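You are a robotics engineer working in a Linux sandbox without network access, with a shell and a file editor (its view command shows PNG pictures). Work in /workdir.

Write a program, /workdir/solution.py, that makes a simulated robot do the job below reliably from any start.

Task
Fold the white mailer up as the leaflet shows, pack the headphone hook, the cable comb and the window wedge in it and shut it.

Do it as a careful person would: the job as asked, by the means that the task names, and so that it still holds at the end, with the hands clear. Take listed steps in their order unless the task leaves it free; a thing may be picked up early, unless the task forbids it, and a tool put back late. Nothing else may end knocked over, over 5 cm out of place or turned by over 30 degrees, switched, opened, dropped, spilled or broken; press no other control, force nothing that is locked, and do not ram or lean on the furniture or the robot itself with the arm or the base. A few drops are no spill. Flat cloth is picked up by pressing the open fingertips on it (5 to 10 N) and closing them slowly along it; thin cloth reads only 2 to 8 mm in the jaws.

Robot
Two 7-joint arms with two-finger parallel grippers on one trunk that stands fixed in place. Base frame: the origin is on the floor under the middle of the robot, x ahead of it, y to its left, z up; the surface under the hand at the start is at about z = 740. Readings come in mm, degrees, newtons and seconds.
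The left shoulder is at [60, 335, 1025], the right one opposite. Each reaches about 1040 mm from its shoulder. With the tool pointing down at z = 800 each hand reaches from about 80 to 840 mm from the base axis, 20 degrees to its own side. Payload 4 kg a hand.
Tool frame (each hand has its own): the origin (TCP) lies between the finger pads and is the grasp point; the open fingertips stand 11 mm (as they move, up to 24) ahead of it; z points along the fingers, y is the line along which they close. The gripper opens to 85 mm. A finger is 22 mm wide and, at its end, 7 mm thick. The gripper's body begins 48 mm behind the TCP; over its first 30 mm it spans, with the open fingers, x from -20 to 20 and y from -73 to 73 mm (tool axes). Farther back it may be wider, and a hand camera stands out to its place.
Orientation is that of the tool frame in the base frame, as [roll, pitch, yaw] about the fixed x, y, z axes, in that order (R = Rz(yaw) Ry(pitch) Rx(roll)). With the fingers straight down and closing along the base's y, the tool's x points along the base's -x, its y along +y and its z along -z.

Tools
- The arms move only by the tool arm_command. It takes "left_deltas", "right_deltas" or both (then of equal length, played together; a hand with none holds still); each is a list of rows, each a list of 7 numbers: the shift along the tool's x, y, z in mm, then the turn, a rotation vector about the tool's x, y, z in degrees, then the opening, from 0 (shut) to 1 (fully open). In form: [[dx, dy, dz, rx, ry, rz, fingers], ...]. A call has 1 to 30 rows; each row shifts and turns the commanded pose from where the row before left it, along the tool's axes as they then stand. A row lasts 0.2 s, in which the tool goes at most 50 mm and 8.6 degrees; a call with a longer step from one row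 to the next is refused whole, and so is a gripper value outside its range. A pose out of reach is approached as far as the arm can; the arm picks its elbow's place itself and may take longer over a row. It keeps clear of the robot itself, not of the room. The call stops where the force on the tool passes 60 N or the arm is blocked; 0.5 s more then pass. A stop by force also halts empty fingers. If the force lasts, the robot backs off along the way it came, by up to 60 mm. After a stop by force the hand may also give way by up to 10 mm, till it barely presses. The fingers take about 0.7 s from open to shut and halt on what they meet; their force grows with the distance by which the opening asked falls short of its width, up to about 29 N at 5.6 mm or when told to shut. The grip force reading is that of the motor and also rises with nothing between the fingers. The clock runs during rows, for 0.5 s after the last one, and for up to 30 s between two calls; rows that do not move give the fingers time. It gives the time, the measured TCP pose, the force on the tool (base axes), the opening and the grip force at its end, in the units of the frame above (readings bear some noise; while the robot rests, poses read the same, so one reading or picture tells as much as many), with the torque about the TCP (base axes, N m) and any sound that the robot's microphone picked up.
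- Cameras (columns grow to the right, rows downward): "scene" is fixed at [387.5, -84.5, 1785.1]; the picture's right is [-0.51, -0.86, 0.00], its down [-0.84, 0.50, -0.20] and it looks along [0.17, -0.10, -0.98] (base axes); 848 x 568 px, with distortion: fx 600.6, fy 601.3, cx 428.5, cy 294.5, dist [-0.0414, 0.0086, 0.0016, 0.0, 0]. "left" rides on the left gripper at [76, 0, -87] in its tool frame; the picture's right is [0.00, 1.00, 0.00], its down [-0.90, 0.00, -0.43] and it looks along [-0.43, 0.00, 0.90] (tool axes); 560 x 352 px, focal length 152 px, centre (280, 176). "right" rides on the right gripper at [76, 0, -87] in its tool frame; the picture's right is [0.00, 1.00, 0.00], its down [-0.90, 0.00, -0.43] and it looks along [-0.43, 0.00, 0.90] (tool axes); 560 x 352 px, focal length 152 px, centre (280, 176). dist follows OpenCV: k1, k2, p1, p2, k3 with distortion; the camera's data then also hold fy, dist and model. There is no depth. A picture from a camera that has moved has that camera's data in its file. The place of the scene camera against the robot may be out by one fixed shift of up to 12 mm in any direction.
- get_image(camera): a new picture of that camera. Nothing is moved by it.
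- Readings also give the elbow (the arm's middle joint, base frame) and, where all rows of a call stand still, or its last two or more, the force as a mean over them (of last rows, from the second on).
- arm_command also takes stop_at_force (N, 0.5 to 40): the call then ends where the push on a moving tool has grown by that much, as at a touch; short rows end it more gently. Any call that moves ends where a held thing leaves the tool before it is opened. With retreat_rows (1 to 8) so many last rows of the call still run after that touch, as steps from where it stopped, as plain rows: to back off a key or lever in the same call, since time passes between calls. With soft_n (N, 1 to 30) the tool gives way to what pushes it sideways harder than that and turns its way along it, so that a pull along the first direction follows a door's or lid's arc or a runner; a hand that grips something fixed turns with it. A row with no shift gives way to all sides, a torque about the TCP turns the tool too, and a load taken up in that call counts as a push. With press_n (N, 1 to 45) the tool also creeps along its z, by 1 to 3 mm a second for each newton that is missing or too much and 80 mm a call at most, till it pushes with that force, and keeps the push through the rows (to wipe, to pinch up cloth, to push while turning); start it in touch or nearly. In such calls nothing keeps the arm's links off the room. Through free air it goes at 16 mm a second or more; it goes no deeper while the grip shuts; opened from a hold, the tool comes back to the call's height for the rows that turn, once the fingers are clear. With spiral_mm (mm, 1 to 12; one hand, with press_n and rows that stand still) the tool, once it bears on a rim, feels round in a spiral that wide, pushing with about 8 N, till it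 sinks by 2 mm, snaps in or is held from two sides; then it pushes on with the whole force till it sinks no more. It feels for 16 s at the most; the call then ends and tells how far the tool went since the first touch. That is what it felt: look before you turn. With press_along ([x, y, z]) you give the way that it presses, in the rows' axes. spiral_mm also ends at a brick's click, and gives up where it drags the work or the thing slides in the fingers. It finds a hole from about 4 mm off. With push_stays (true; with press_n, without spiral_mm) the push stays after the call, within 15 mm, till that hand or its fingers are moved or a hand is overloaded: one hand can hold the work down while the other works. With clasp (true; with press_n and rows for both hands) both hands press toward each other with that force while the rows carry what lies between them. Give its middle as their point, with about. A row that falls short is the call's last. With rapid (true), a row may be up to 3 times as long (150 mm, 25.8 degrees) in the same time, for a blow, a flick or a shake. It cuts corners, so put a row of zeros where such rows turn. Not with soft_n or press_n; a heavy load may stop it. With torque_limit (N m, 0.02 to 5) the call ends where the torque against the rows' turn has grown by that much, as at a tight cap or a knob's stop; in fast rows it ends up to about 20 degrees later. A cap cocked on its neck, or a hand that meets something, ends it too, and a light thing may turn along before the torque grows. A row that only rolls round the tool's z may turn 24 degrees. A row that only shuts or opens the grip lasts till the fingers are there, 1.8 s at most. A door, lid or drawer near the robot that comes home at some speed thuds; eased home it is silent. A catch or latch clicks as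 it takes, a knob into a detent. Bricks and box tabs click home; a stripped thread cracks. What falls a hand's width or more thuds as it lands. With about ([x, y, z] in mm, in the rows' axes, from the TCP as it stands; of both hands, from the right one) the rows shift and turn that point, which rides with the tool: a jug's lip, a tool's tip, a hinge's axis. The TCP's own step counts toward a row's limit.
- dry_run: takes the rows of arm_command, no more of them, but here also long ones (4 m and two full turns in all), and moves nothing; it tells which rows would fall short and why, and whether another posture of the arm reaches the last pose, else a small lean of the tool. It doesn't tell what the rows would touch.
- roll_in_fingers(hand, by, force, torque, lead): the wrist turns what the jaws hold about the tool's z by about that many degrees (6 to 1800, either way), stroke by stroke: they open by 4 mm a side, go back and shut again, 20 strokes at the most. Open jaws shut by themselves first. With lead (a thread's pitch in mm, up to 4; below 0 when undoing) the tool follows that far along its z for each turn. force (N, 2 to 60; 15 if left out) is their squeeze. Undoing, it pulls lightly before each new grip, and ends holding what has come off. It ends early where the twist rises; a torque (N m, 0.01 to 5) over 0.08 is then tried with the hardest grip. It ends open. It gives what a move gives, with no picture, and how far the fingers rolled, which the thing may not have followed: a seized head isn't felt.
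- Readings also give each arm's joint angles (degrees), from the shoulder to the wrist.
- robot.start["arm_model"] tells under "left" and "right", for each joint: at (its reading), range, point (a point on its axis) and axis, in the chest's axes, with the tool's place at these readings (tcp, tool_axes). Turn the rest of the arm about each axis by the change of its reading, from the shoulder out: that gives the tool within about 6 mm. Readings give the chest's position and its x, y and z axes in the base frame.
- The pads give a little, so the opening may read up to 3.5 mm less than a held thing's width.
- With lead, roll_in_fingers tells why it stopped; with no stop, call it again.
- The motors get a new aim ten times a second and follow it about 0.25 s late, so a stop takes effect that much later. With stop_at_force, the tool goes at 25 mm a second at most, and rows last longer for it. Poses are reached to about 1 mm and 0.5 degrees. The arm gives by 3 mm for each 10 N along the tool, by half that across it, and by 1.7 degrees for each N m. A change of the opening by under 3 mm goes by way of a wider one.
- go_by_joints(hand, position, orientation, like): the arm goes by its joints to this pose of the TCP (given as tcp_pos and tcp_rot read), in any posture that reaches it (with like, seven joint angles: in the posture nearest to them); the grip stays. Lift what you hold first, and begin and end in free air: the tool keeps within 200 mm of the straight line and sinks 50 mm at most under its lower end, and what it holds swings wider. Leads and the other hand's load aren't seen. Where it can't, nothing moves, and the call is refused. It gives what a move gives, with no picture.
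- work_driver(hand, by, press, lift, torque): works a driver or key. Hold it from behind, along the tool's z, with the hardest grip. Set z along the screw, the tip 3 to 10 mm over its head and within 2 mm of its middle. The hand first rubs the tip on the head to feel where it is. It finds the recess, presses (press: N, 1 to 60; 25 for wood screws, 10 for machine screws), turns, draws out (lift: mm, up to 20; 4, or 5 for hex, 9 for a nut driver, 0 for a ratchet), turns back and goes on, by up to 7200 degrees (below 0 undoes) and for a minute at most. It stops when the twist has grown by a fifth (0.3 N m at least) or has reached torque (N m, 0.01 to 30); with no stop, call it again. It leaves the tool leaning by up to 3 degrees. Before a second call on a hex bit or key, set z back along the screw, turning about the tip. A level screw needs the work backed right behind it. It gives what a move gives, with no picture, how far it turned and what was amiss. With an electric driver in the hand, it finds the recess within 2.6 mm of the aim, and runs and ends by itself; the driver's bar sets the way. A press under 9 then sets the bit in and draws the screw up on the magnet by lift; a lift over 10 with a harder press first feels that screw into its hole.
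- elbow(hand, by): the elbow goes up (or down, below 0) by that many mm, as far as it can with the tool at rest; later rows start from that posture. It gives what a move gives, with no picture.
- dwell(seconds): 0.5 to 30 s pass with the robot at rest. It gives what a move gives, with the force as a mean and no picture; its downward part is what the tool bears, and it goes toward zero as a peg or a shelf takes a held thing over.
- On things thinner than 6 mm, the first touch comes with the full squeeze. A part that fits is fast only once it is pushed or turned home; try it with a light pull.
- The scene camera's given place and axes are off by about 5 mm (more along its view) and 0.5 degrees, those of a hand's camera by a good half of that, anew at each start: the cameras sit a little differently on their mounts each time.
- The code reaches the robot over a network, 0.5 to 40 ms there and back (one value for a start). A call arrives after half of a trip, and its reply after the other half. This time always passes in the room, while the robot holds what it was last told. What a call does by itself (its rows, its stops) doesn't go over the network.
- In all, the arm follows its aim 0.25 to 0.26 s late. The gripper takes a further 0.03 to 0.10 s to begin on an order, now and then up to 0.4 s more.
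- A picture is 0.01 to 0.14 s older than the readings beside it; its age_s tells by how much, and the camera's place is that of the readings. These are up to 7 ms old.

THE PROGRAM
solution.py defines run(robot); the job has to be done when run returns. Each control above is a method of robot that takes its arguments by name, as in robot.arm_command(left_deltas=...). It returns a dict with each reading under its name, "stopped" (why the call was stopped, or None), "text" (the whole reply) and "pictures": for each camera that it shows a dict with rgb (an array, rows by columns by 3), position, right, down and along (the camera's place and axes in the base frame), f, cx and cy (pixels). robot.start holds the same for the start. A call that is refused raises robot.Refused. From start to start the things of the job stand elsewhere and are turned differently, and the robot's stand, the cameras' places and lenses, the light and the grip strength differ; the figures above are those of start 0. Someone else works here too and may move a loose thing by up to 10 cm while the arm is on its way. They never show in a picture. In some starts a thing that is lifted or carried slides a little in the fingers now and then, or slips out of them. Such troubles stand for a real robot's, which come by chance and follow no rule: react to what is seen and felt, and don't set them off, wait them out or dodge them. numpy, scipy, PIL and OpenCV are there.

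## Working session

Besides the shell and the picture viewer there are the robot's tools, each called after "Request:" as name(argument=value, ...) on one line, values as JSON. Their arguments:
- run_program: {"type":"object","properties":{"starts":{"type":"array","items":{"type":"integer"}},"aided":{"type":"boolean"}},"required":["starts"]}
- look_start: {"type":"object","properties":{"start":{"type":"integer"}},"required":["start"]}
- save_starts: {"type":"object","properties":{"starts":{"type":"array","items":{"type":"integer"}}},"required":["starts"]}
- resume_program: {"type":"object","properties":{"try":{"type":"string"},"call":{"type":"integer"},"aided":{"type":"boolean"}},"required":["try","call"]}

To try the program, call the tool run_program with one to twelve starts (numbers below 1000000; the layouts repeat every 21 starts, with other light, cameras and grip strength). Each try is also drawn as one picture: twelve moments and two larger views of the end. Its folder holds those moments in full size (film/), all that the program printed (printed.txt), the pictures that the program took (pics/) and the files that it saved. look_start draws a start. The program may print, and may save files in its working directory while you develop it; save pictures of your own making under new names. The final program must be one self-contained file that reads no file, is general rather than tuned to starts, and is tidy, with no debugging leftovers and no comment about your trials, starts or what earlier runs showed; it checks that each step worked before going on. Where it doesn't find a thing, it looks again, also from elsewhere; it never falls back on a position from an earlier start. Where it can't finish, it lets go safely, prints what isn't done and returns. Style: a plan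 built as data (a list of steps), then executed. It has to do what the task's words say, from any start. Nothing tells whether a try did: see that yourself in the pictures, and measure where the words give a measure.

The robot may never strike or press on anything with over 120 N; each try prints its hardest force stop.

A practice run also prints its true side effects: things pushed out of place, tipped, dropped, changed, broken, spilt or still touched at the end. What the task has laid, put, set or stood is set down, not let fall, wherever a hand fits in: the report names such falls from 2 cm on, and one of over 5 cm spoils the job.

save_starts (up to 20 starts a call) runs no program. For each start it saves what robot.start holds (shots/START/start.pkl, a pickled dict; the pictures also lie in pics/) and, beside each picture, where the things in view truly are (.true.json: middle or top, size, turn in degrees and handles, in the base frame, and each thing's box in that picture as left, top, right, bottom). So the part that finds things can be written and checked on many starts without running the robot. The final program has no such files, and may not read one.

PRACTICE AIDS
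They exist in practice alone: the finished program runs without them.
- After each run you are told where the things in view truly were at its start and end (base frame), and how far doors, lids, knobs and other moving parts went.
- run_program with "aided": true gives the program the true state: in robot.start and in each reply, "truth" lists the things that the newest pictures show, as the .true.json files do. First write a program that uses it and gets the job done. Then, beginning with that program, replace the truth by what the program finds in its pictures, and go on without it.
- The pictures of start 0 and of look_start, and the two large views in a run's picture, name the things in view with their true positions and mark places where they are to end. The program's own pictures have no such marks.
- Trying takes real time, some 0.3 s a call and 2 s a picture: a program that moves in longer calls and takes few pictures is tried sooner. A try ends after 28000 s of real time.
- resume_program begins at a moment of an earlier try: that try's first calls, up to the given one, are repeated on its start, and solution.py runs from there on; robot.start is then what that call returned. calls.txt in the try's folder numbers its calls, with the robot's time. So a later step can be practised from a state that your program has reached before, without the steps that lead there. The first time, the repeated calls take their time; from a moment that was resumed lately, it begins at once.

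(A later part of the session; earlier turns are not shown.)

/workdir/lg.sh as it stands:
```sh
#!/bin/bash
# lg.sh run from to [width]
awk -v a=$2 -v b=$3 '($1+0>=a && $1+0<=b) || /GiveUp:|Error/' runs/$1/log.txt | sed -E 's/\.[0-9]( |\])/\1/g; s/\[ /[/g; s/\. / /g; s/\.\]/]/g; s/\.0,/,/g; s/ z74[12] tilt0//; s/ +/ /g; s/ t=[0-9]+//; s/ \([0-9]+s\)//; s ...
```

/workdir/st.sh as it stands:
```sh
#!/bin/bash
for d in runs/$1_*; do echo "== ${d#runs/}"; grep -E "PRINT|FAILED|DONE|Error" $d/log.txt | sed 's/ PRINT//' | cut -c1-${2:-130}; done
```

```bash
cd /workdir; cat src/pack.py src/shut.py src/main.py src/dev.py
```

```text
# ---------------------------------------------------------------- packing
# name: point and width of the grip across it, and of the grip along it
GRIPS = {'headphone hook': (((6, 0), 40), ((0, 10), 70)),
         'cable comb': (((0, 0), 26), ((0, 0), 68)),
         'window wedge': (((-10, 0), 26), ((0, 0), 73))}
BERTHS = (47, -53, -7)
PLAIN_GRIPS = [(False, lean) for lean in (10, 0, 20)]
ALL_GRIPS = [(lengthwise, sign * lean) for lean in range(0, 50, 8) for lengthwise in (False, True) for sign in (1, -1)]
LOOKOUTS = [(480, 400), (640, 450), (620, 260), (420, 220)]


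def find(b, name, cameras=CAMERAS):
    """Find a thing from where the hands are, else from other places. Returns the side of the hand that is to take it."""
    found = find_thing(b.views(cameras), name, WORK_PLACE)
    if found is None and cameras != CAMERAS:
        raise Trouble(f'the {name} is not under the hand')
    for x, y in LOOKOUTS:
        if found is None:
            b.travel({s: upright(b, s, (x, -s * y, TABLE + 190), 20) for s in b.hands})
            found = find_thing(b.views(), name, WORK_PLACE)
    if found is None:
        raise Trouble(f'the {name} is not found')
    b.things[name] = found
    return 1 if found[0][1] < b.origin[1] else -1


def in_mailer(b, name):
    u, v, _ = (b.things[name][0] - b.origin) @ b.axes
    return abs(u) < 80 and abs(v) < 50


def clear_of_mailer(b, pose):
    """The least distance between the hand and the mailer, once that stands with its lid up."""
    p, R, gap = pose
    balls = np.array([(0, s * y, z, r) for s in (1, -1) for y, z, r in ((gap / 2 + 26, -15, 15), (52, -55, 24))]
                     + [(0, 0, -90, 42), (0, 0, -170, 50), (80, 0, -95, 28), (45, 0, -170, 45)], float)
    at = (p + balls[:, :3] @ R.T - b.origin) @ b.axes
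    blocks = (((-95, -58, 0), (95, 62, 66)), ((-136, 45, 66), (136, 70, 170)), ((-80, 40, 170), (80, 75, 230)))
    gaps = [(np.linalg.norm(at - np.clip(at, *block), axis=1) - balls[:, 3]).min() for block in blocks]
    return min(gaps) if b.angles['back'] > 10 else np.inf


def backed_off(pose, by, gap=None):
    p, R, old_gap = pose
    return p - R @ Z * by, R, old_gap if gap is None else gap


def comfortable(b, side, pose):
    """Whether the wrist can turn to this pose, reaches it with some room and keeps the hand off the mailer."""
    p, R, _ = pose
    toward = (SHOULDERS[b.hands[side]] - p) * vec(1, 1, 0)
    heading = np.degrees(np.arctan2(-side * np.cross(toward, R[:, 0])[2], toward @ R[:, 0]))
    return (not -160 < heading < -22 and 330 < np.linalg.norm(wrist(b.hands[side], pose) + Z * 50) < 722
            and min(clear_of_mailer(b, pose), clear_of_mailer(b, backed_off(pose, 110))) > 4)


def grasp_pose(b, side, name, choices):
    """The first pose round the thing, of these (lengthwise, lean toward the camera), that is free and in reach."""
    (middle, axes), hand = b.things[name], b.hands[side]
    for lengthwise, lean in choices:
        point, width = GRIPS[name][lengthwise]
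        if abs(axes[2, 2]) < 0.5 and not lengthwise:
            width = THICK
        tip = vec(*(middle + axes @ vec(*point, 0))[:2], TABLE + 3.5 + 11 * sin(abs(lean)))
        line = np.cross(Z, axes @ U) if lengthwise else axes @ U
        for camera in sorted((line, -line), key=lambda way: way @ (tip - SHOULDERS[hand])):
            R = rot(np.cross(Z, camera), lean) @ down(camera)
            pose = tip - R @ Z * tip_ahead(width), R, width
            if comfortable(b, side, pose) and b.arms.reaches(hand, b.arms.swing(hand, backed_off(pose, 110)) + [pose]):
                return pose
    return None


def check_grip(b, side, name):
    if b.arms.gap(b.hands[side]) < 7:
        b.carrier = None
        raise Trouble(f'the {name} is not in the fingers')


def take(b, side, name, choices):
    """Go to a thing, look at it again from close by, grip it and lift it a little. Returns the pose of the grip."""
    first = grasp_pose(b, side, name, choices)
    if first is None:
        raise Trouble(f'the {name} is out of reach')
    wide = min(WIDEST, first[2] + 34)
    b.travel({side: backed_off(first, 110, wide)})
    b.move({side: [backed_off(first, 45, wide)]}, step=25, free=True)
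    find(b, name, [b.hands[side]])
    pose = grasp_pose(b, side, name, choices)
    if pose is None or np.linalg.norm(pose[0] - first[0]) > 25 or np.linalg.norm(turn_between(pose[1], first[1])) > 0.5:
        raise Trouble(f'the {name} has moved')
    p, R, width = pose
    b.move({side: [backed_off(pose, 30, wide)]}, free=True)
    b.approach(side, [(p, R, wide)])
    b.move({side: [(p, R, width + 4), (p, R, 0.0), (p, R, 0.0)]})
    b.carrier = side
    b.move({side: [(p + Z * 22, R, 0.0)]}, step=12)
    check_grip(b, side, name)
    return pose


def set_down(b, side, pose):
    """Lower the held thing till it stands, open the fingers a little and draw them out."""
    p, R, _ = pose
    b.move({side: [(p - Z * 4, R, 0.0)]}, step=4, stop_at_force=3)
    b.move({side: [b.shifted(side, Z * 1, min(WIDEST, b.arms.gap(b.hands[side]) + 11))] * 2})
    b.carrier = None
    b.move({side: [backed_off(b.shifted(side), by) for by in (20, 110)]}, free=True)


def set_aside(b, side, name):
    """Lay a thing out of the way of the folding, where a plain grip reaches it."""
    hand = b.hands[side]
    p, R, width = take(b, side, name, ALL_GRIPS)
    others = [middle for other, (middle, _) in b.things.items() if other != name]

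    def room(place):
        return min(120, np.linalg.norm(place - b.origin) - 210, *(np.linalg.norm(place - middle) for middle in others))

    places = [vec(x, -side * y, p[2]) for x in (560, 620, 680) for y in (390, 430, 470, 510)]
    square = np.degrees(np.arctan2(R[1, 0], -R[0, 0]))
    for place in sorted(places, key=lambda place: np.linalg.norm(place - p) / 10 - room(place)):
        for turn in (square, square + 180, 0):
            goal = place, rot(Z, turn) @ R, 0.0
            path = b.arms.swing(hand, (place + Z * 22, *goal[1:]))
            if comfortable(b, side, goal) and b.arms.reaches(hand, path + [goal]):
                b.move({side: path}, step=30)
                check_grip(b, side, name)
                return set_down(b, side, goal)
    raise Trouble(f'there is no place for the {name}')


def clear_away(b, name):
    """A thing that lies where the blank or the hands will pass is laid aside."""
    side = find(b, name)
    if abs(b.things[name][0][1]) < 345 or grasp_pose(b, side, name, PLAIN_GRIPS) is None:
        b.travel({-side: upright(b, -side, (450, side * 330, TABLE + 190), 45)})
        set_aside(b, side, name)
        find(b, name)
        if abs(b.things[name][0][1]) < 330:
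            raise Trouble(f'the {name} is still in the way')


def pack(b, name):
    """Set a thing in a free berth of the mailer. Near a side wall the hand leans away from that."""
    make_room(b)
    side = find(b, name)
    if in_mailer(b, name):
        return
    if grasp_pose(b, side, name, PLAIN_GRIPS) is None:
        set_aside(b, side, name)
        find(b, name)
    p, R, width = take(b, side, name, PLAIN_GRIPS)
    taken = [(b.things[other][0] - b.origin) @ b.axes @ U for other in b.things if in_mailer(b, other)]
    u = max(BERTHS, key=lambda berth: min([38, *(abs(berth - other) for other in taken)]))
    lean, tilt = np.degrees(np.arccos(-R[2, 2])), -22 * np.sign(u) * (abs(u) > 20)
    along = (p + R @ Z * tip_ahead(width) - b.things[name][0]) @ unit(R[:, 0] * vec(1, 1, 0))
    goal = b.pose((u, lean / 3 - 4 - along, CARD + 3.5 + 11 * sin(lean) + (width / 2 + 2) * sin(abs(tilt))),
                  rot(V, tilt) @ down(-V, 0, -lean), width)

    def over(*shift):
        return goal[0] + b.axes @ vec(*shift), goal[1], 0.0

    b.travel({side: (over(side * 230 - u, -25, 24)[0], b.axes @ down(-V, 0, -lean), 0.0)})
    check_grip(b, side, name)
    b.move({side: [over(side * 165 - u, -25, 85), over(0, -25, 85), over(0, -4, 55), over(0, 0, 22)]}, step=30)
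    check_grip(b, side, name)
    set_down(b, side, goal)
    stand_back(b)
    b.look()
    find(b, name)
    if not in_mailer(b, name):
        raise Trouble(f'the {name} is not in the mailer')


# ---------------------------------------------------------------- shutting
def press_wall(b, s):
    """The shut fingers, leaning clear of the lid's way, press on a side wall's top."""
    axes = down(-V, s * 39, -8)
    b.travel({s: b.pose((s * 135, -15, 110), axes), -s: ready(b, -s)})
    b.move({s: [b.pose((s * 94, -5, 80), axes), b.pose((s * 87, -5, 72), axes)]}, step=20, free=True)
    b.hold_down(s, 22, 0)
    if b.tip(s)[2] < 56:
        raise Trouble('the fingers have slid off the side wall')
    b.look()


def leave_wall(b, s):
    b.move({s: [b.shifted(s, (s * 5, 0, 14)), b.shifted(s, (s * 60, -15, 40)), ready(b, s)]}, free=True)


def on_tuck(b, s, lid, tuck, gap=0.0, off=0.0):
    """The fingers round the tuck flap's corner, from the side."""
    angles = {**b.angles, 'lid': lid, 'tuck': tuck}
    x, z = vec(s * sin(25), -cos(25), 0), vec(-s * cos(25), -sin(25), 0)
    axes = placements(angles)['tuck'][0] @ np.stack([x, np.cross(z, x), z], 1)
    return b.pose(spot(angles, 'tuck', s * 54, 257, CARD / 2) - axes @ Z * off, axes, gap)


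def fold_tuck(b, s, over=114):
    """Grip the tuck flap and roll it forward about its crease."""
    make_room(b)
    press_wall(b, -s)
    lid, first = b.angles['lid'], max(0, b.angles['tuck'])
    b.travel({s: on_tuck(b, s, lid, first, 56, 110)})
    b.arms.lift_elbow(b.hands[s], 1280)
    b.move({s: [on_tuck(b, s, lid, first, 56)]}, step=25, free=True)
    b.move({s: [on_tuck(b, s, lid, first, gap) for gap in (25, 0, 0)]})
    b.move({s: [on_tuck(b, s, lid - np.interp(a, [50, over], [0, 11]), a) for a in span(first, over, 8)]})
    b.robot.dwell(seconds=2)
    b.peek('tuck over')
    b.move({s: [on_tuck(b, s, lid - np.interp(a, [62, over], [0, 11]), a) for a in span(over, 62, 8)]})
    b.move({s: [on_tuck(b, s, lid, 62, 30), on_tuck(b, s, lid, 62, 30), on_tuck(b, s, lid, 62, 30, 110)]}, free=True)
    leave_wall(b, -s)
    stand_back(b)
    b.look({'tuck': 60})


def wing_pose(b, s, angle, giving, shift=(0, 0, 0)):
    """The shut fingers on the wing's outer face. The lid gives way: forward at first, backward at last."""
    axes, angles = down(-V, s * 50, np.interp(angle, [0, 90, 170], [12, -12, -42])), {**b.angles, named('wing', s): angle}
    if giving:
        angles.update(back=np.interp(angle, [70, 150], [91, 87]), lid=np.interp(angle, [50, 160], [17, 0]))
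    return b.pose(against(angles, named('wing', s), s * 123, 178, axes) + vec(*shift), axes)


def fold_wing(b, s, over=170):
    """Sweep a wing of the lid far in, so that it springs back to a little more than square."""
    make_room(b)
    press_wall(b, -s)
    first = min(0, b.angles[named('wing', s)])
    b.travel({s: wing_pose(b, s, first, False, (s * 75, 22, 20))})
    b.move({s: [wing_pose(b, s, first, False, (0, 22, 0))]}, free=True)
    b.move({s: [wing_pose(b, s, a, a > 0) for a in span(first + 12, over, 12)]})
    b.robot.dwell(seconds=3)
    b.peek('wing over')
    b.move({s: [wing_pose(b, s, a, True) for a in span(over, 85, 20)] + [wing_pose(b, s, 85, True, (s * 50, -10, 10)), ready(b, s)]},
           free=True)
    leave_wall(b, -s)
    b.look({named('wing', s): 99})


def on_lid(b, s, lid, back, gap=80, lean=0, tuck=None, shift=(0, 0, 0)):
    """The open hand over the lid's edge: its far fingertip bears on the lid, so far `back` from the tuck flap.
    With an angle for that flap, the near fingertip bears on it."""
    angles = {'back': 91, 'lid': lid, 'tuck': tuck or 0}
    far = spot(angles, 'lid', s * 28, 228.7 - back)
    if tuck:
        across = far - spot(angles, 'tuck', s * 28, 268)
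        gap, lean = np.linalg.norm(across), np.degrees(np.arctan2(across[2], across[1]))
    return b.pose(far - gap / 2 * vec(0, cos(lean), sin(lean)) + vec(*shift), down(-s * U, 0, -lean), gap)


def shut_lid(b, s):
    """One finger brings the lid down while the other bends the tuck flap in behind the front wall."""
    press_wall(b, -s)
    lid = min(45, b.angles['lid'] + b.angles['back'] - 91)
    b.travel({s: on_lid(b, s, lid, 22, 84, 8, shift=(s * 60, 8, 80))})
    b.move({s: [on_lid(b, s, lid, 22, 84, 8, shift=shift) for shift in ((0, 8, 70), (0, 10, 0))]}, step=25, free=True)
    b.move({s: [on_lid(b, s, a, np.interp(a, [20, 51], [22, 15]), 84, np.interp(a, [20, 51], [8, -3])) for a in span(lid, 51, 5)]})
    b.move({s: [on_lid(b, s, 51, 15, gap, -3) for gap in (70, 54)]})
    b.peek('lid half down')
    b.move({s: [on_lid(b, s, 51, np.interp(a, [55, 118], [15, 36]), tuck=a) for a in span(55, 118, 5)]})
    b.peek('tuck in')
    b.move({s: [on_lid(b, s, a, 36, tuck=118) for a in span(51, 66, 3)]})
    b.peek('entered')
    leave_wall(b, -s)
    b.move({s: [on_lid(b, s, a, 36, gap, lean) for a, gap, lean in ((66, 46, 28), (67, 54, 18), (68, 62, 10))]})
    b.move({s: [on_lid(b, s, a, 36, 62, np.interp(a, [68, 80], [10, 3])) for a in span(70, 91, 3)]})
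    b.robot.dwell(seconds=5)
    b.peek('down')
    b.move({s: [b.shifted(s, shift) for shift in (Z * 4, Z * 10, Z * 20, (s * 30, -10, 90))] + [ready(b, s)]}, free=True)
    b.travel({side: b.pose((side * 175, 50, 35), down(-V, side * 50)) for side in b.hands})
    b.angles.update(back=90, tuck=90)
    b.look({'lid': 90})
    stand_back(b)


# ---------------------------------------------------------------- the plan
TRIES = 4
# What is to be done, the function that does it with its arguments, and the least angles that it must leave the creases at.
PLAN = [
    ('find the mailer', find_mailer, (), {}),
    *((f'find the {name}', find, (name,), {}) for name in GRIPS),
    *((f'get the {name} out of the way', clear_away, (name,), {}) for name in GRIPS),
    ('turn the blank to face the robot', turn_blank, (), {}),
    ('fold the front wall up', fold_front, (), {'front': 60}),
    ('fold the back wall up', fold_back, (), {'back': 66}),
    ('fold the right ears in', fold_ears, (1,), {'front ear R': 72, 'back ear R': 72}),
    ('fold the left ears in', fold_ears, (-1,), {'front ear L': 72, 'back ear L': 72}),
    ('raise the left wall', lean_side, (-1,), {'outer L': 32}),
    ('raise the right wall and roll it in', close_side, (1,), {'outer R': 80, 'inner R': 60}),
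    ('roll the left wall in', close_side, (-1,), {'outer L': 80, 'inner L': 60}),
    *((f'pack the {name}', pack, (name,), {}) for name in GRIPS),
    ('fold the tuck flap', fold_tuck, (1,), {'tuck': 40}),
    ('fold the right wing', fold_wing, (1,), {'wing R': 80}),
    ('fold the left wing', fold_wing, (-1,), {'wing L': 80}),
    ('shut the lid', shut_lid, (-1,), {'lid': 82}),
]


def clear_hands(b):
    """Set down and let go of whatever is held, draw both hands out and stand back."""
    def lower():
        if b.carrier:
            b.move({b.carrier: [b.shifted(b.carrier, -Z * max(1, b.tip(b.carrier)[2] - 3))]}, step=5, stop_at_force=3)

    def draw_out():
        gaps = {side: min(WIDEST, b.arms.gap(hand) + 22) for side, hand in b.hands.items()}
        b.move({side: [backed_off(b.shifted(side), by, gaps[side]) for by in (3, 3, 110 * (b.tip(side)[2] < 250))]
                for side in b.hands}, step=25, free=True)

    def rise():
        b.move({side: [b.shifted(side, Z * max(1, 130 - b.tip(side)[2]))] for side in b.hands}, free=True)

    for hand in HANDS:
        b.arms.take_over(hand, pressing=False)
    for action in (lower, draw_out, rise, lambda: stand_back(b)):
        try:
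            action()
        except (Trouble, b.robot.Refused) as trouble:
            print('clearing the hands:', trouble)
    b.carrier = None


def carry_out(b, title, action, arguments, least):
    """Try a step till it is seen to have worked. Returns whether it has."""
    for b.attempt in range(TRIES):
        try:
            if b.attempt and action is not find_mailer:
                b.look({name: (-60 if 'wing' in name else -10, 104) for name in least})
            action(b, *arguments)
            b.check(least)
            return True
        except (Trouble, b.robot.Refused) as trouble:
            print(f'{title}: {trouble}')
            clear_hands(b)
    return False


def run(robot):
    bench = Bench(robot)
    for done, step in enumerate(PLAN):
        if not carry_out(bench, *step):
            print('Not done:', '; '.join(title for title, *_ in PLAN[done:]))
            return
    print('The mailer is folded, packed and shut.')


# ---------------------------------------------------------------- development hooks
import time, pickle, json, traceback, sys, builtins
np.set_printoptions(precision=1, suppress=True, linewidth=200)
TRUE = {'front wall': 'front', 'back wall': 'back', 'lid': 'lid', 'tuck flap': 'tuck'}
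for _s in ('left', 'right'):
    for _a, _b in (('front ear', 'front ear'), ('back ear', 'back ear'), ('outer wall', 'outer'), ('wall top', 'top'), ('inner wall', 'inner'), ('lid wing', 'wing')):
        TRUE[f'{_s} {_a}'] = f'{_b} {_s[0].upper()}'
def short(n): return ''.join(w[0] for w in n.split()) if ' ' in n else n[0].upper()
def log(*a): open('log.txt', 'a').write(' '.join(map(str, a)) + '\n')
def print(*a): log(SPY.n, 'PRINT', *a)
def caller(skip):
    f = sys._getframe(2)
    while f.f_code.co_name in skip and f.f_back: f = f.f_back
    return f.f_code.co_name
class Spy:
    def __init__(s, robot):
        s.r = robot; s.start = robot.start; s.n = 0; s.th = {}; s.fresh = set(); s.b = None; s.Refused = robot.Refused; s.t0 = time.time(); s.pics = {}
    def see(s, r):
        t = r.get('truth') or []
        if isinstance(t, dict): t = t.get('things', t)
        for x in t: s.th[x['name']] = x; s.fresh.add(x['name'])
    def __getattr__(s, name):
        def call(**kw):
            s.n += 1; r = getattr(s.r, name)(**kw)
            if name == 'dry_run':
                if 'every row' not in r['text']: log(s.n, 'DRY', r['text'][:120])
            elif name == 'get_image': s.see(r); s.pics.update(r['pictures'])
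            else:
                s.fresh = set(); s.pics = {}
                b = s.b; old = b.arms.reply; b.arms.reply = r
                o = f"{s.n} {caller(('call', 'move', 'push', 'travel', '<dictcomp>', 'hold_down', 'touch_down', 'approach'))[:12]} t={r['time_s']:.0f}"
                for side, h in b.hands.items():
                    if h + '_deltas' in kw or name != 'arm_command':
                        o += f" |{'+' if side > 0 else '-'} {b.tip(side)} e{b.axes.T @ (b.arms.measured(h)[0] - b.arms.aim[h][0])} F{b.force(side)} g{b.arms.gap(h):.0f}"
                b.arms.reply = old
                extra = [l for l in r['text'].split('\n') if not l.startswith(('left_', 'right_', 'time_s', 'chest', 'left joints', 'right joints', 'stops so far'))]
                log(' '.join(o.split()), *[e[:18] if e.startswith('stopped in row') and 'as much' in e else e for e in extra])
            return r
        return call
def dump(b, label, **more):
    s = SPY
    pickle.dump(dict(pics=s.pics, label=label, truth={k: s.th[k] for k in s.fresh}, fit=(b.eyes.mounts, b.state()), reply={k: v for k, v in b.arms.reply.items() if k.startswith(('left_', 'right_'))}, **more), open(f'look{s.n:03d}.pkl', 'wb'))
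def true_angles(): return {v: SPY.th['white mailer ' + k]['now'] for k, v in TRUE.items() if 'white mailer ' + k in SPY.fresh}
def true_place(b):
    if 'white mailer' not in SPY.fresh: return ''
    m = SPY.th['white mailer']; d = b.state()[:3] - vec(*m['centre'][:2], m['yaw']); d[2] = (d[2] + 180) % 360 - 180
    return f"err{d} z{m['centre'][2]:.0f} tilt{m['tilt']}"
_look, _follow, _find, _fit_blank, _carry = Bench.look, Eyes.follow, find, fit_blank, carry_out
def follow(e, views, expected, limits):
    st = _follow(e, views, expected, limits); SPY.last = dict(expected=expected, limits=limits, q=e.quality(views, st)); return st
def look(b, changes=()):
    label = caller(())
    try: return _look(b, changes)
    finally:
        t = true_angles(); items = []
        for n, a in b.angles.items():
            if n in t and abs(t[n] - a) > 4: items.append(f'{short(n)}={a:.0f}/{t[n]:.0f}')
            elif abs(a) > 3 and (n in SPY.last['limits'] or not ('ear' in n or abs(a - 90) < 4)): items.append(f'{short(n)}={a:.0f}' + ('' if n in t or not t else '?'))
        log(SPY.n, 'LOOK', label, *items, '|', b.state()[:3], f"q{SPY.last['q']:.2f}", true_place(b), f'({time.time() - SPY.t0:.0f}s)'); dump(b, label, **SPY.last)
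def peek(b, label):
    if not PEEK or 'truth' not in SPY.start: return
    for c in HANDS: SPY.get_image(camera=c)
    log(SPY.n, 'PEEK', label, *[f'{short(n)}={a:.0f}' for n, a in true_angles().items() if abs(a) > 3 and not ('ear' in n and abs(a - 89) < 4)], '|', true_place(b)); dump(b, label)
def find(b, name, cameras=CAMERAS):
    try: return _find(b, name, cameras)
    finally:
        m, ax = b.things.get(name, (np.zeros(3), np.eye(3))); yaw = np.degrees(np.arctan2(ax[1, 0], ax[0, 0])); t = SPY.th.get(name)
        log(SPY.n, 'FIND', name, m, f'{yaw:.0f} up{ax[2, 2]:.0f}', f"true {t['centre']} {t['yaw']} {t['tilt']}" if name in SPY.fresh else ''); dump(b, 'find ' + name)
def fit_blank(b, views, least, search=()):
    _fit_blank(b, views, least, search); log(SPY.n, 'CAL', b.state()[:3], f'q{b.eyes.quality(views, b.state()):.2f}', true_place(b))
def carry_out(b, title, *a):
    log(SPY.n, 'STEP', title); pickle.dump((b.state(), b.eyes.mounts, b.things), open(f'step{SPY.n:03d}.pkl', 'wb')); return _carry(b, title, *a)
Bench.look, Bench.peek, Eyes.follow, PEEK, RESUME = look, peek, follow, True, None
PLAN = [(t, find if f is _find else f, a, l) for t, f, a, l in PLAN]
def run(robot):
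    global SPY
    SPY = Spy(robot); b = SPY.b = Bench(SPY); first = 0
    try:
        if RESUME:
            SPY.n, first, state, mounts, things = RESUME; b.believe(np.array(state)); b.eyes.mounts = {k: np.array(v) for k, v in mounts.items()}
            b.things = {k: tuple(map(np.array, v)) for k, v in things.items()}
        for step in PLAN[first:]:
            if not carry_out(b, *step): return log(SPY.n, 'FAILED', step[0])
        log(SPY.n, 'DONE')
    except Exception: log(SPY.n, 'Error', traceback.format_exc()[-900:])
```

```bash
cd /workdir; cat src/see.py src/things.py
```

```text
# ---------------------------------------------------------------- seeing the mailer
CAMERAS = ('left', 'right', 'scene')
SHOULDERS = {'left': vec(60, 335, 1025), 'right': vec(60, -335, 1025)}
CREASES = list(PANELS)[1:]
WORTH = vec(1, -0.25, -1.5)
SLOTS = [np.array([(u - 2, v - 12), (u - 2, v + 12), (u + 2, v + 12), (u + 2, v - 12)]) for u in (-86.4, 86.4) for v in (-30, 30)]


def pixel(image, at):
    """The image's values at these (column, row); 0 outside it."""
    x, y = np.moveaxis(np.rint(np.clip(at, -1, 2000)).astype(int), -1, 0)
    inside = (x >= 0) & (y >= 0) & (x < image.shape[1]) & (y < image.shape[0])
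    return np.where(inside, image[y * inside, x * inside], 0)


def along_outline(outline, spacing):
    """Points along a polygon, each with its outward normal."""
    sense = np.sign(cv2.contourArea(outline.astype(np.float32), True))
    for a, b in zip(outline, np.roll(outline, -1, 0)):
        count, way = max(1, round(np.linalg.norm(b - a) / spacing)), unit(b - a)
        for share in (np.arange(count) + 0.5) / count:
            yield *(a + share * (b - a)), sense * way[1], -sense * way[0]


class Blank:
    """The flat blank as a map of its panels, with points on their rims and on their faces."""

    def __init__(self):
        self.map = np.zeros((1200, 1200), np.uint8)
        rim = [(0, u, v, -a, -b) for slot in SLOTS for u, v, a, b in along_outline(slot, 3)]
        in_slots = len(rim)
        for index, (*_, outline) in enumerate(PANELS.values()):
            cv2.fillPoly(self.map, [np.rint(outline * 2 + 600).astype(np.int32)], index + 1)
            rim += [(index, *point) for point in along_outline(outline, 5)]
        rim = np.array(rim)
        slot = np.arange(len(rim)) < in_slots
        self.panel, self.rim, self.out = rim[:, 0].astype(int), rim[:, 1:3], rim[:, 3:]
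        self.cut = (self.panel_at(self.rim + 0.9 * self.out) < 0) | slot
        grid = np.mgrid[-224:225:14.0, -112:286:14.0].reshape(2, -1).T
        self.face = grid[np.min([self.panel_at(grid + way) for way in ((3, 3), (3, -3), (-3, 3), (-3, -3))], 0) >= 0]
        self.face_panel = self.panel_at(self.face)

    def panel_at(self, points):
        return pixel(self.map, points * 2 + 600).astype(int) - 1


BLANK = Blank()


class View:
    """One picture: its camera, where it shows card (+1) or something coloured (-1), and the card's edges."""

    def __init__(self, name, reply, mount):
        self.name, self.picture = name, reply['pictures'][name]
        self.place(mount)
        self.rgb = self.picture['rgb']
        hsv = cv2.cvtColor(cv2.GaussianBlur(self.rgb, (0, 0), 0.6), cv2.COLOR_RGB2HSV)
        black = cv2.morphologyEx(np.uint8(hsv[..., 2] < 52), cv2.MORPH_OPEN, np.ones((7, 7), np.uint8))
        robot = cv2.dilate(black, np.ones((7, 7), np.uint8))
        for hand in SHOULDERS.keys() - {name}:
            self.paint_arm(robot, hand, reply)
        self.free = robot == 0
        pale, coloured = (hsv[..., 1] < 62) & (hsv[..., 2] > 60), (hsv[..., 1] > 90) & (hsv[..., 2] > 45)
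        self.card = (pale.astype(np.int8) - coloured) * self.free
        self.edges, self.normals, self.edge_map = self.find_edges(pale)

    def place(self, mount):
        """`mount` is the shift and the turn, in its own axes, by which the camera sits off its given place."""
        axes = np.array([self.picture[key] for key in ('right', 'down', 'along')], float).T
        self.position = vec(*self.picture['position']) + axes @ mount[:3]
        self.axes = axes @ cv2.Rodrigues(np.radians(mount[3:]))[0]

    def project(self, points):
        p = (points - self.position) @ self.axes
        depth = np.maximum(p[..., 2], 1e-3)
        x, y = p[..., 0] / depth, p[..., 1] / depth
        if 'dist' in self.picture:
            k1, k2, p1, p2, k3 = self.picture['dist']
            r2 = np.minimum(x * x + y * y, 2)
            k = 1 + r2 * (k1 + r2 * (k2 + r2 * k3))
            x, y = x * k + 2 * p1 * x * y + p2 * (r2 + 2 * x * x), y * k + p1 * (r2 + 2 * y * y) + 2 * p2 * x * y
        f = self.picture['f']
        return np.stack([self.picture['cx'] - 0.5 + f * x, self.picture['cy'] - 0.5 + self.picture.get('fy', f) * y], -1)

    def scale(self, points):
        """Pixels per mm at these points."""
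        return self.picture['f'] / np.maximum((points - self.position) @ self.axes[:, 2], 1)

    def paint_arm(self, mask, hand, reply):
        tcp, elbow = vec(*reply[hand + '_tcp_pos']), vec(*reply[hand + '_elbow'])
        x, _, z = Rot.from_euler('xyz', reply[hand + '_tcp_rot'], degrees=True).as_matrix().T
        joints = [(*SHOULDERS[hand], 60), (*elbow, 58), (*tcp - 310 * z, 52), (*tcp - 150 * z, 64),
                  (*tcp - 100 * z + 76 * x, 26), (*tcp - 80 * z, 44)]
        for *ball, radius in np.vstack([np.linspace(a, b, 14) for a, b in zip(joints, joints[1:])]):
            if (ball - self.position) @ self.axes[:, 2] > 60:
                cv2.circle(mask, np.rint(self.project(ball)).astype(int), int(radius * self.scale(ball)), 1, -1)

    def find_edges(self, pale):
        """Where something pale ends against something darker or browner, which way it faces there, and a map of these."""
        white = cv2.GaussianBlur(np.float32(self.rgb @ vec(-0.7, 0, 1.5)), (0, 0), 0.8)
        dx, dy = cv2.Sobel(white, -1, 1, 0), cv2.Sobel(white, -1, 0, 1)
        steep = np.hypot(dx, dy)
        y, x = np.nonzero(cv2.Canny(np.int16(dx), np.int16(dy), 28, 44, L2gradient=True) * self.free)
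        at, out = np.stack([x, y], 1), -np.stack([dx[y, x], dy[y, x]], 1) / steep[y, x, None]
        a, b, c = (map_coordinates(steep, (at + step * out).T[::-1], order=1, mode='nearest') for step in (-1, 0, 1))
        at = at + out * np.clip((a - c) / np.minimum(2 * (a - 2 * b + c), -1e-3), -0.7, 0.7)[:, None]
        keep = (pixel(pale, at - 2 * out) | pixel(pale, at - 3.5 * out)) > 0
        numbers = np.zeros(pale.shape, int)
        for shift in (1, 0):
            numbers[y[keep], np.maximum(x[keep] - shift, 0)] = np.nonzero(keep)[0]
        out[0] = 0
        return at, out, numbers


def panel_frames(state, height):
    """Axes and origins of all panels in the base frame. A state is x, y, heading and the angles of the creases."""
    R, t = map(np.array, zip(*placements(dict(zip(CREASES, state[3:]))).values()))
    turn = rot(Z, state[2])
    return turn @ R, t @ turn.T + vec(*state[:2], height)


def placed(frames, panel, flat):
    return np.einsum('nij,nj->ni', frames[0][panel], flat) + frames[1][panel]


def first_card(frames, eye, points):
    """How far before each point (mm; below 0 behind it) the line of sight first meets card."""
    eyes, rays = np.einsum('pi,pij->pj', eye - frames[1], frames[0]), (points - eye) @ frames[0]
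    share = (CARD / 2 - eyes[:, 2:]) / (rays[..., 2] + 1e-9)
    hit = BLANK.panel_at(eyes[:, None, :2] + share[..., None] * rays[..., :2]) == np.arange(len(eyes))[:, None]
    return (1 - np.where(hit & (share > 0), share, 99).min(0)) * np.linalg.norm(points - eye, axis=1)


def rim_in_sight(view, frames, panels=None):
    """The rim points that should show as edges: their panel, flat place, pixel, facing and pixels per mm."""
    which = np.isin(BLANK.panel, panels) if panels else np.ones(len(BLANK.panel), bool)
    panel, rim, out = BLANK.panel[which], BLANK.rim[which], BLANK.out[which]
    eye = np.einsum('pi,pij->pj', view.position - frames[1], frames[0])[panel]
    flat, out = np.c_[rim, np.where(eye[:, 2] > CARD / 2, CARD, 0)], np.c_[out, 0 * panel]
    points, sight = placed(frames, panel, flat), eye - flat
    at, sight = view.project(points), sight / np.linalg.norm(sight, axis=1)[:, None]
    keep = pixel(view.free, at) > 0
    cut, panel, flat, out, points, sight, at = (a[keep] for a in (BLANK.cut[which], panel, flat, out, points, sight, at))
    inner, along = placed(frames, panel, flat - 1.5 * out), placed(frames, panel, flat + out[:, [1, 0, 2]] * (1, -1, 0))
    way, inward = view.project(along) - at, view.project(inner) - at
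    facing = way[:, ::-1] * (1, -1) / (np.linalg.norm(way, axis=1)[:, None] + 1e-9)
    facing *= -np.sign(np.sum(facing * inward, 1))[:, None]
    scale = view.scale(points)
    beyond = points + np.c_[facing, 0 * scale] @ view.axes.T * (2.5 + 1 / scale)[:, None]
    cut_shows = cut & ((np.sum(sight * out, 1) * CARD * scale > 0.6) | (panel == 0))
    keep = (first_card(frames, view.position, inner) < 2) & (cut_shows | (first_card(frames, view.position, beyond) < -3000))
    return panel[keep], flat[keep], at[keep], facing[keep], scale[keep]


def match_edges(view, at, facing, reach):
    """For each rim point how well the nearest like edge across it fits within `reach` pixels (0 to 1), and that edge."""
    steps = np.linspace(-1, 1, 2 * int(min(reach.max(initial=1), 20) / 0.7) + 3) * np.minimum(reach, 20)[:, None]
    index = pixel(view.edge_map, at[:, None] + steps[..., None] * facing[:, None])
    miss = np.einsum('nki,ni->nk', view.edges[index] - at[:, None], facing) / reach[:, None]
    fit = np.clip(1 - miss ** 2, 0, 1) ** 2 * (np.einsum('nki,ni->nk', view.normals[index], facing) > 0.88)
    best = np.arange(len(at)), fit.argmax(1)
    return fit[best], view.edges[index[best]]


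def evidence(views, frames, slack, panels=None):
    """Rim points that are found and that are missed within `slack` mm, and face points that lie on something coloured."""
    which = np.isin(BLANK.face_panel, panels) if panels else slice(None)
    face = placed(frames, BLANK.face_panel[which], np.c_[BLANK.face, np.full(len(BLANK.face), CARD / 2)][which])
    total = np.zeros(3)
    for view in views:
        _, _, at, facing, scale = rim_in_sight(view, frames, panels)
        fit, edge = match_edges(view, at, facing, 1 + slack * scale)
        cells = np.floor(edge / np.clip(5 * view.scale(frames[1][0]), 3, 8)) @ (1, 1000)
        best_first = np.argsort(-fit)
        once = best_first[np.unique(cells[best_first], return_index=True)[1]]
        total += (fit * np.sqrt(scale))[once].sum(), (1 - fit) @ np.sqrt(scale), (pixel(view.card, view.project(face)) < 0).sum()
    return total


def branch(name):
    """The indices of a panel and of all that hang on it."""
    return [list(PANELS).index(name), *(i for child, (parent, *_) in PANELS.items() if parent == name for i in branch(child))]


class Eyes:
    """Fits the jointed model of the mailer to pictures, and learns how the cameras sit."""

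    def __init__(self, height):
        self.height, self.mounts = height, {name: np.zeros(6) for name in CAMERAS}

    def refine(self, views, state, spread, slacks, calibrate=False):
        """Least squares on the edges, held back by the state given and its spread."""
        prior, size = np.array(state, float), len(state)
        if calibrate:
            prior = np.r_[prior, np.zeros(18)]
            spread = np.r_[spread, np.tile([3, 3, 3, 0.4, 0.4, 0.4], 2), 10, 10, 10, 0.6, 0.6, 0.6]
        x = np.r_[state, *self.mounts.values()][:len(prior)]

        def misses(x, matches):
            frames = panel_frames(x[:size], self.height)
            if calibrate:
                self.mounts = dict(zip(CAMERAS, x[size:].reshape(3, 6)))
                for view in views:
                    view.place(self.mounts[view.name])
            return np.concatenate([weight * np.sum((view.project(placed(frames, panel, flat)) - edge) * facing, 1)
                                   for view, panel, flat, edge, facing, weight in matches] + [(x - prior) / spread])

        for slack in slacks:
            frames, matches = panel_frames(x[:size], self.height), []
            for view in views:
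                panel, flat, at, facing, scale = rim_in_sight(view, frames)
                fit, edge = match_edges(view, at, facing, 1 + slack * scale)
                weight = np.sqrt(fit) / (1.0 + (1.0 + slack / 2) * scale)
                matches.append((view, *(a[fit > 0] for a in (panel, flat, edge, facing, weight))))
            now = misses(x, matches)
            slope = np.array([misses(x + 0.05 * way, matches) - now for way in np.eye(len(x))]).T / 0.05
            x = x - np.linalg.lstsq(slope, now, rcond=None)[0]
            misses(x, [])
        return x[:size]

    def try_angles(self, views, state, name, limits):
        """The state with the angle at which this panel, with what hangs on it, best explains the pictures."""
        index, panels = 3 + CREASES.index(name), branch(name)
        step = {'back': 2, 'lid': 3}.get(name, 6)
        states = [np.r_[state[:index], angle, state[index + 1:]] for angle in span(*limits, step)]
        return max(states, key=lambda s: evidence(views, panel_frames(s, self.height), 6, panels) @ WORTH)

    def try_places(self, views, state, reach, step, turn):
        """The state at the place and heading, of those near it, where the mailer best covers what is pale."""
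        frames = panel_frames(np.r_[0, 0, 0, state[3:]], 0)
        face = placed(frames, BLANK.face_panel, np.c_[BLANK.face, 0 * BLANK.face_panel])[::4]
        ring = placed(frames, BLANK.panel, np.c_[BLANK.rim + 12 * BLANK.out, 0 * BLANK.panel])[::4]
        shifts = np.array([(x, y, 0) for x in span(-reach, reach, step) for y in span(-reach, reach, step)]) + vec(*state[:2], self.height)
        headings = state[2] + span(-turn, turn, step / 3)
        scores = np.zeros((len(headings), len(shifts)))
        for view in views:
            eye = rot(Z, -state[2]) @ (view.position - vec(*state[:2], self.height))
            points = np.vstack([face, ring[first_card(frames, eye, ring) < -3000]])
            for score, heading in zip(scores, headings):
                card = pixel(view.card, view.project(points @ rot(Z, heading).T + shifts[:, None]))
                on, round_it = card[:, :len(face)], card[:, len(face):]
                score += np.sum(on - 2 * (on < 0), 1) - np.sum(round_it, 1)
        heading, shift = np.unravel_index(scores.argmax(), scores.shape)
        return np.r_[shifts[shift, :2], headings[heading], state[3:]]

    def quality(self, views, state):
        found, missed, astray = evidence(views, panel_frames(state, self.height), 2.5)
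        return found / (found + missed + 2 * astray + 10)

    def follow(self, views, expected, limits):
        """The state near the expected one that the pictures show. `limits` has the range of each crease that has moved."""
        spread = np.r_[10, 10, 3, [6 if name in limits else 1.5 for name in CREASES]]

        def worth(state):
            return evidence(views, panel_frames(state, self.height), 3) @ WORTH - abs(state - expected)[3:].sum() / 5

        def fitted(state):
            state = self.refine(views, state, spread, (12, 9, 6, 4, 3, 2))
            for name in sorted(limits, key=CREASES.index):
                other = self.try_angles(views, state, name, limits[name])
                if abs(other - state).max() > 4:
                    state = max(state, self.refine(views, other, spread, (8, 5, 3, 2)), key=worth)
            return state

        state = fitted(expected)
        for reach, step, turn in ((15, 5, 8), (120, 12, 36)):
            if self.quality(views, state) < 0.5:
                state = max(state, fitted(self.try_places(views, expected, reach, step, turn)), key=worth)
        return state


# ---------------------------------------------------------------- seeing the things to pack
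THICK = 16.0
# name: its outline round its middle as it lies flat
OUTLINES = {
    'headphone hook': [(-35, 20), (35, 20), (35, -20), (-10, -20), (-10, -4), (-3, -4), (-3, -12), (27, -12),
                       (27, 12), (-27, 12), (-27, 0), (-35, 0)],
    'cable comb': [(34, -13), (-34, -13)] + [(12.2 * tooth - 30.5 + x, y) for tooth in range(6)
                                             for x, y in ((-3.5, -3), (-3.5, 13), (3.5, 13), (3.5, -3))],
    'window wedge': [(-37.3, 15.9), (36.4, 2.2), (37.3, -2.7), (-31.5, -15.5)],
}


def likeness(view, name):
    """For each pixel how far it has the thing's colour, from -1 to 1. Robot and card may hide it and count less."""
    red, green, blue = np.moveaxis(cv2.GaussianBlur(np.float32(view.rgb), (0, 0), 0.6) + 10, -1, 0)
    if 'hook' in name:
        margin = np.minimum(blue / green - 1.2, red / green - 1.05) / 0.15
    elif 'comb' in name:
        margin = np.minimum(green / red - 1.12, green / blue - 1.15) / 0.1
    else:
        orange = (red - green) / red ** 0.3
        wood = np.median(orange[(view.card < 0) & (green > blue) & (red > green)])
        margin = np.minimum(orange / wood - 1.42, green / blue - 1.2) / 0.15
    return np.float32(np.clip(margin, np.where(view.card > 0, -0.4, -1.0 * view.free), 1))


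def blobs(view, colour, height):
    """Size and place on the table of each patch of this colour that could be a thing."""
    _, _, stats, middles = cv2.connectedComponentsWithStats(np.uint8(colour > 0.5))
    for (column, row), area in zip(middles[1:], stats[1:, cv2.CC_STAT_AREA]):
        ray = view.axes @ vec(column - view.picture['cx'], row - view.picture['cy'], view.picture['f'])
        if ray[2] < -0.25 * np.linalg.norm(ray):
            point = view.position + ray * (height + THICK / 2 - view.position[2]) / ray[2]
            if area > 20 and 200 < area / view.scale(point) ** 2 < 6000:
                yield area, point


def corners(name, middle, axes):
    return np.array([[(x, y, z) for x, y in OUTLINES[name]] for z in (-THICK / 2, THICK / 2)]) @ axes.T + middle


def fit_thing(views, colours, name, point):
    """How well the thing's outline can be laid over its colour near this point of the table, its middle and its axes."""
    height, corner = point[2], point[:2] - 90
    grid = np.dstack([*np.meshgrid(np.arange(180), np.arange(180)), np.zeros((180, 180))]) + vec(*corner, height)
    maps = [(view, cv2.remap(colour, np.float32(view.project(grid)), None, cv2.INTER_LINEAR))
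            for view, colour in zip(views, colours) if view.scale(point) < 5]
    maps = [(view, image, image[image > 0].sum()) for view, image in maps if (image > 0).sum() > 300]

    def pose(x, y, heading, roll):
        axes = rot(Z, heading) @ rot(U, roll)
        return vec(x, y, height - corners(name, 0, axes)[..., 2].min()), axes

    def overlap(guess):
        points, total = corners(name, *pose(*guess)), vec(0, 1)
        for view, image, whole in maps:
            eye, shape = view.position, np.zeros(image.shape, np.uint8)
            ends = eye[:2] + (points[..., :2] - eye[:2]) * (eye[2] - height) / (eye[2] - points[..., 2:])
            ends = np.rint((ends - corner) * 8).astype(np.int32)
            for face in [*ends, *np.stack([*ends, *np.roll(ends, 1, 1)[::-1]], 1)]:
                cv2.fillPoly(shape, [face], 1, shift=3)
            total += vec(image[shape > 0].sum(), whole) * view.scale(point) ** 2
        return total[0] / total[1] - 0.05 * abs(sin(guess[3]))

    def climb(guess, step):
        moves = [(*(sign * step * way * (1, 1, 2.5)), 0) for way in np.eye(3) for sign in (1, -1)]
        for _ in range(6):
            guess, last = max([guess, *(guess + moves)], key=overlap), guess
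            if guess is last:
                break
        return guess

    guesses = [vec(*point[:2], heading, roll) for heading in range(0, 360, 20) for roll in (0, 180, 90)]
    for step, kept in ((5, 14), (2.5, 5), (1.2, 2), (0.6, 1)):
        guesses = sorted((climb(guess, step) for guess in guesses), key=overlap)[-kept:]
    return overlap(guesses[0]), *pose(*guesses[0])


def find_thing(views, name, near):
    """The middle and axes of a thing that lies on the table within an arm's sweep of this point, or None."""
    colours, places = [likeness(view, name) for view in views], []
    found = [blob for view, colour in zip(views, colours) for blob in blobs(view, colour, near[2])]
    for _, point in sorted(found, key=lambda blob: -blob[0]):
        if np.linalg.norm(point - near) < 620 and all(np.linalg.norm(point - other) > 45 for other in places):
            places.append(vec(*point[:2], near[2]))
    fit = max((fit_thing(views, colours, name, point) for point in places[:3]), key=lambda fit: fit[0], default=[0])
    return fit[1:] if fit[0] > 0.5 else None
```

```bash
cd /workdir; ./st.sh 048; ./lg.sh 048_start17 140 215 230
```

```text
== 048_start10
364 pack the cable comb: the cable comb is not in the fingers
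509 DONE
== 048_start13
85 get the window wedge out of the way: the window wedge is not in the fingers
529 shut the lid: the lid panel stands at only 80 degrees
566 DONE
== 048_start17
191 fold the left ears in: the front ear L panel stands at only -1 degrees
516 DONE
== 048_start4
207 fold the left ears in: the front ear L panel stands at only -0 degrees
528 DONE
140 fold_back |+ [201 81 205] e[141 -58 27] F[0 0 0] g0 |- [-177 -22 126] e[-14 -20 130] F[-0 -0 -0] g85
141 stand_back |+ [214 -74 169] e[2 -157 -27] F[-0 -0 0] g0 |- [-216 -76 170 ] e[-36 -57 59] F[-0 -0 0] g0
142 lift_elbow |+ [214 -74 169] e[-0 0 -0] F[0 0 0 ] g0 |- [-216 -76 170] e[-0 -0 0] F[0 -0 0] g0
145 LOOK fold_back F=77? B=88? beR=-13 wR=13 beL=-13? | [535 -6 -84] q0.55 err[-0 0 -0]
145 STEP fold the right ears in
146 spread_walls |+ [213 -75 169] e[-1 -1 -0] F[-0 -0 -0] g0 |- [-45 -24 114] e[171 55 -66] F[0 -0 -0] g80
147 spread_walls |- [-45 2 16] e[0 27 -98] F[0 -0 -0] g80
148 spread_walls |- [-45 3 6] e[0 -0 -10] F[-1 -3 16] g82
151 LOOK spread_walls F=70 B=68 wR=13? | [536 -6 -85] q0.70 err[-0 0 -0]
152 fold_ears |+ [127 105 17] e[-74 187 -162] F[0 -1 0] g0
153 fold_ears |+ [57 43 28 ] e[-76 -73 15] F[-0 -0 0 ] g0
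154 fold_ears |+ [56 43 28] e[-0 -0 -0 ] F[-0 -0 0] g0 |- [-44 1 6] e[1 -1 5] F[-1 -2 17] g82
155 fold_ears |+ [104 29 33] e[51 -10 1] F[-0 0 -0] g0
156 fold_ears |+ [149 30 68] e[45 0 35] F[1 1 -1 ] g0
157 fold_ears |+ [133 -90 19] e[-23 -126 -45] F[0 -0 -0] g0
158 fold_ears |+ [57 -41 32] e[-76 60 16] F[0 0 0] g0
159 fold_ears |+ [57 -41 32] e[-0 0 1] F[0 0 0] g0 |- [-44 1 6] e[1 -1 5] F[-1 -2 16] g82
160 fold_ears |+ [101 -30 33] e[44 5 1] F[-0 -0 -0] g0
161 fold_ears |+ [147 -30 69] e[44 -0 35 ] F[0 -0 0] g0
162 fold_ears |+ [168 -30 140] e[20 -0 70] F[-0 0 -0] g0
163 fold_ears |- [-44 1 16] e[0 -1 16] F[-0 0 0] g81 stopped in row 3 (left hand): the held thing left the tool; the commanded pose is now the measured one
164 fold_ears |- [-66 -32 113] e[-22 -34 96] F[-0 0 0] g81
165 stand_back |+ [214 -74 170 ] e[40 -43 33] F[0 0 0] g0 |- [-214 -75 170] e[-148 -47 68] F[-0 -0 -0] g0
168 LOOK fold_ears F=67? B=68? feR=88 beR=90 wR=12 | [537 -5 -85] q0.69 err[-0 0 -0]
168 STEP fold the left ears in
169 spread_walls |+ [47 -24 118 ] e[-169 55 -62] F[-0 -0 0] g80 |- [-214 -76 169] e[-0 -0 -0] F[0 -0 -0] g0
170 spread_walls |+ [44 2 17] e[-1 27 -98] F[-0 -0 0] g80
171 spread_walls |+ [44 2 6 ] e[-0 -0 -11] F[1 -4 16] g83
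174 LOOK spread_walls F=67 B=67 wR=12 | [537 -5 -85] q0.71 err[-0 0 -0]
175 fold_ears |- [-127 105 19] e[73 189 -160] F[0 -0 -0] g0
176 fold_ears |- [-57 44 28 ] e[75 -74 15] F[0 -0 0] g0
177 fold_ears |+ [44 2 5] e[-1 -2 5] F[1 -3 15] g83 |- [-57 44 27] e[-0 -0 -0] F[-0 -0 -0] g0
178 fold_ears |- [-105 30 33] e[-52 -10 1] F[-0 1 -0] g0
179 fold_ears |- [-148 31 68] e[-43 0 34] F[0 0 -0] g0
180 fold_ears |- [-120 -55 14] e[35 -91 -50] F[-0 2 0] g0
181 fold_ears |- [-57 -42 30] e[63 21 19] F[-0 0 0] g0
182 fold_ears |+ [43 1 5] e[-1 -2 5] F[1 -3 16] g82 |- [-57 -43 31 ] e[0 -0 0] F[0 0 0] g0
183 fold_ears |- [-104 -31 35] e[-47 6 2] F[0 -0 1] g0
184 fold_ears |- [-149 -31 69] e[-46 -0 33] F[0 -0 -0] g0
185 fold_ears |- [-167 -30 140] e[-18 0 70] F[-0 0 -0] g0
186 fold_ears |+ [44 2 15] e[-0 -1 16] F[-0 0 1] g80 stopped in row 3 (right hand): the held thing left the tool; the commanded pose is now the measured one
187 fold_ears |+ [65 -31 113 ] e[21 -34 97] F[0 -0 -0] g80
188 stand_back |+ [214 -74 168] e[150 -46 66] F[-0 0 -1 ] g0 |- [-214 -74 170] e[-39 -41 32] F[-0 0 -0] g0
191 LOOK fold_ears F=62? B=67? wR=12 beL=87 | [532 -3 -81] q0.71 err[-0 0 0]
191 PRINT fold the left ears in: the front ear L panel stands at only -1 degrees
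192 draw_out |+ [238 -102 274] e[26 -19 106] F[-0 0 -0] g22 |- [-246 -71 275] e[-30 -15 105] F[-0 0 0] g22
193 rise |+ [238 -103 275] e[-0 -1 1] F[0 -0 -0] g22 |- [-246 -72 276] e[-0 -1 1] F[0 0 0] g22
194 stand_back |+ [214 -76 169] e[-23 26 -106] F[-0 0 -0] g0 |- [-215 -75 169 ] e[31 -3 -107] F[1 -0 0] g0
197 LOOK carry_out F=62? B=67? wR=12 beL=87? | [532 -3 -81] q0.73 err[-0 0 0]
198 grip_front |+ [41 -65 101] e[-171 13 -75] F[0 0 -0] g66 |- [-213 -75 170] e[2 -0 0] F[0 0 1 ] g0
199 grip_front |+ [42 -66 24] e[0 -0 -75] F[-0 0 -0] g65
200 grip_front |+ [43 -56 26] e[4 9 6] F[-1 1 3 ] g3
201 slide |+ [36 -46 26] e[-5 9 0] F[1 -1 4] g3 |- [-219 -25 170 ] e[-5 50 -0 ] F[-0 0 0] g0
204 LOOK slide B=71 wR=12 | [548 -6 -89] q0.50 err[0 0 0]
205 release_fron |+ [72 -55 97] e[32 -0 70] F[-0 0 -2 ] g36
206 stand_back |+ [216 -76 171] e[140 -25 76] F[0 -0 0] g0 |- [-216 -73 170 ] e[1 -1 -0 ] F[-0 0 -0] g0
209 LOOK make_room F=79? B=71? wR=12 | [548 -6 -89] q0.59 err[-0 0 0]
210 spread_walls |+ [45 -24 115] e[-170 54 -65] F[-1 -0 0] g80 |- [-216 -74 170] e[-0 0 0] F[-0 -0 0 ] g0
211 spread_walls |+ [45 2 15] e[0 27 -99] F[-0 -0 0] g80
212 spread_walls |+ [45 3 6] e[-0 0 -10] F[1 -3 15] g82
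215 LOOK spread_walls F=73 B=67 wR=12 | [549 -6 -89] q0.55 err[0 0 0]
```

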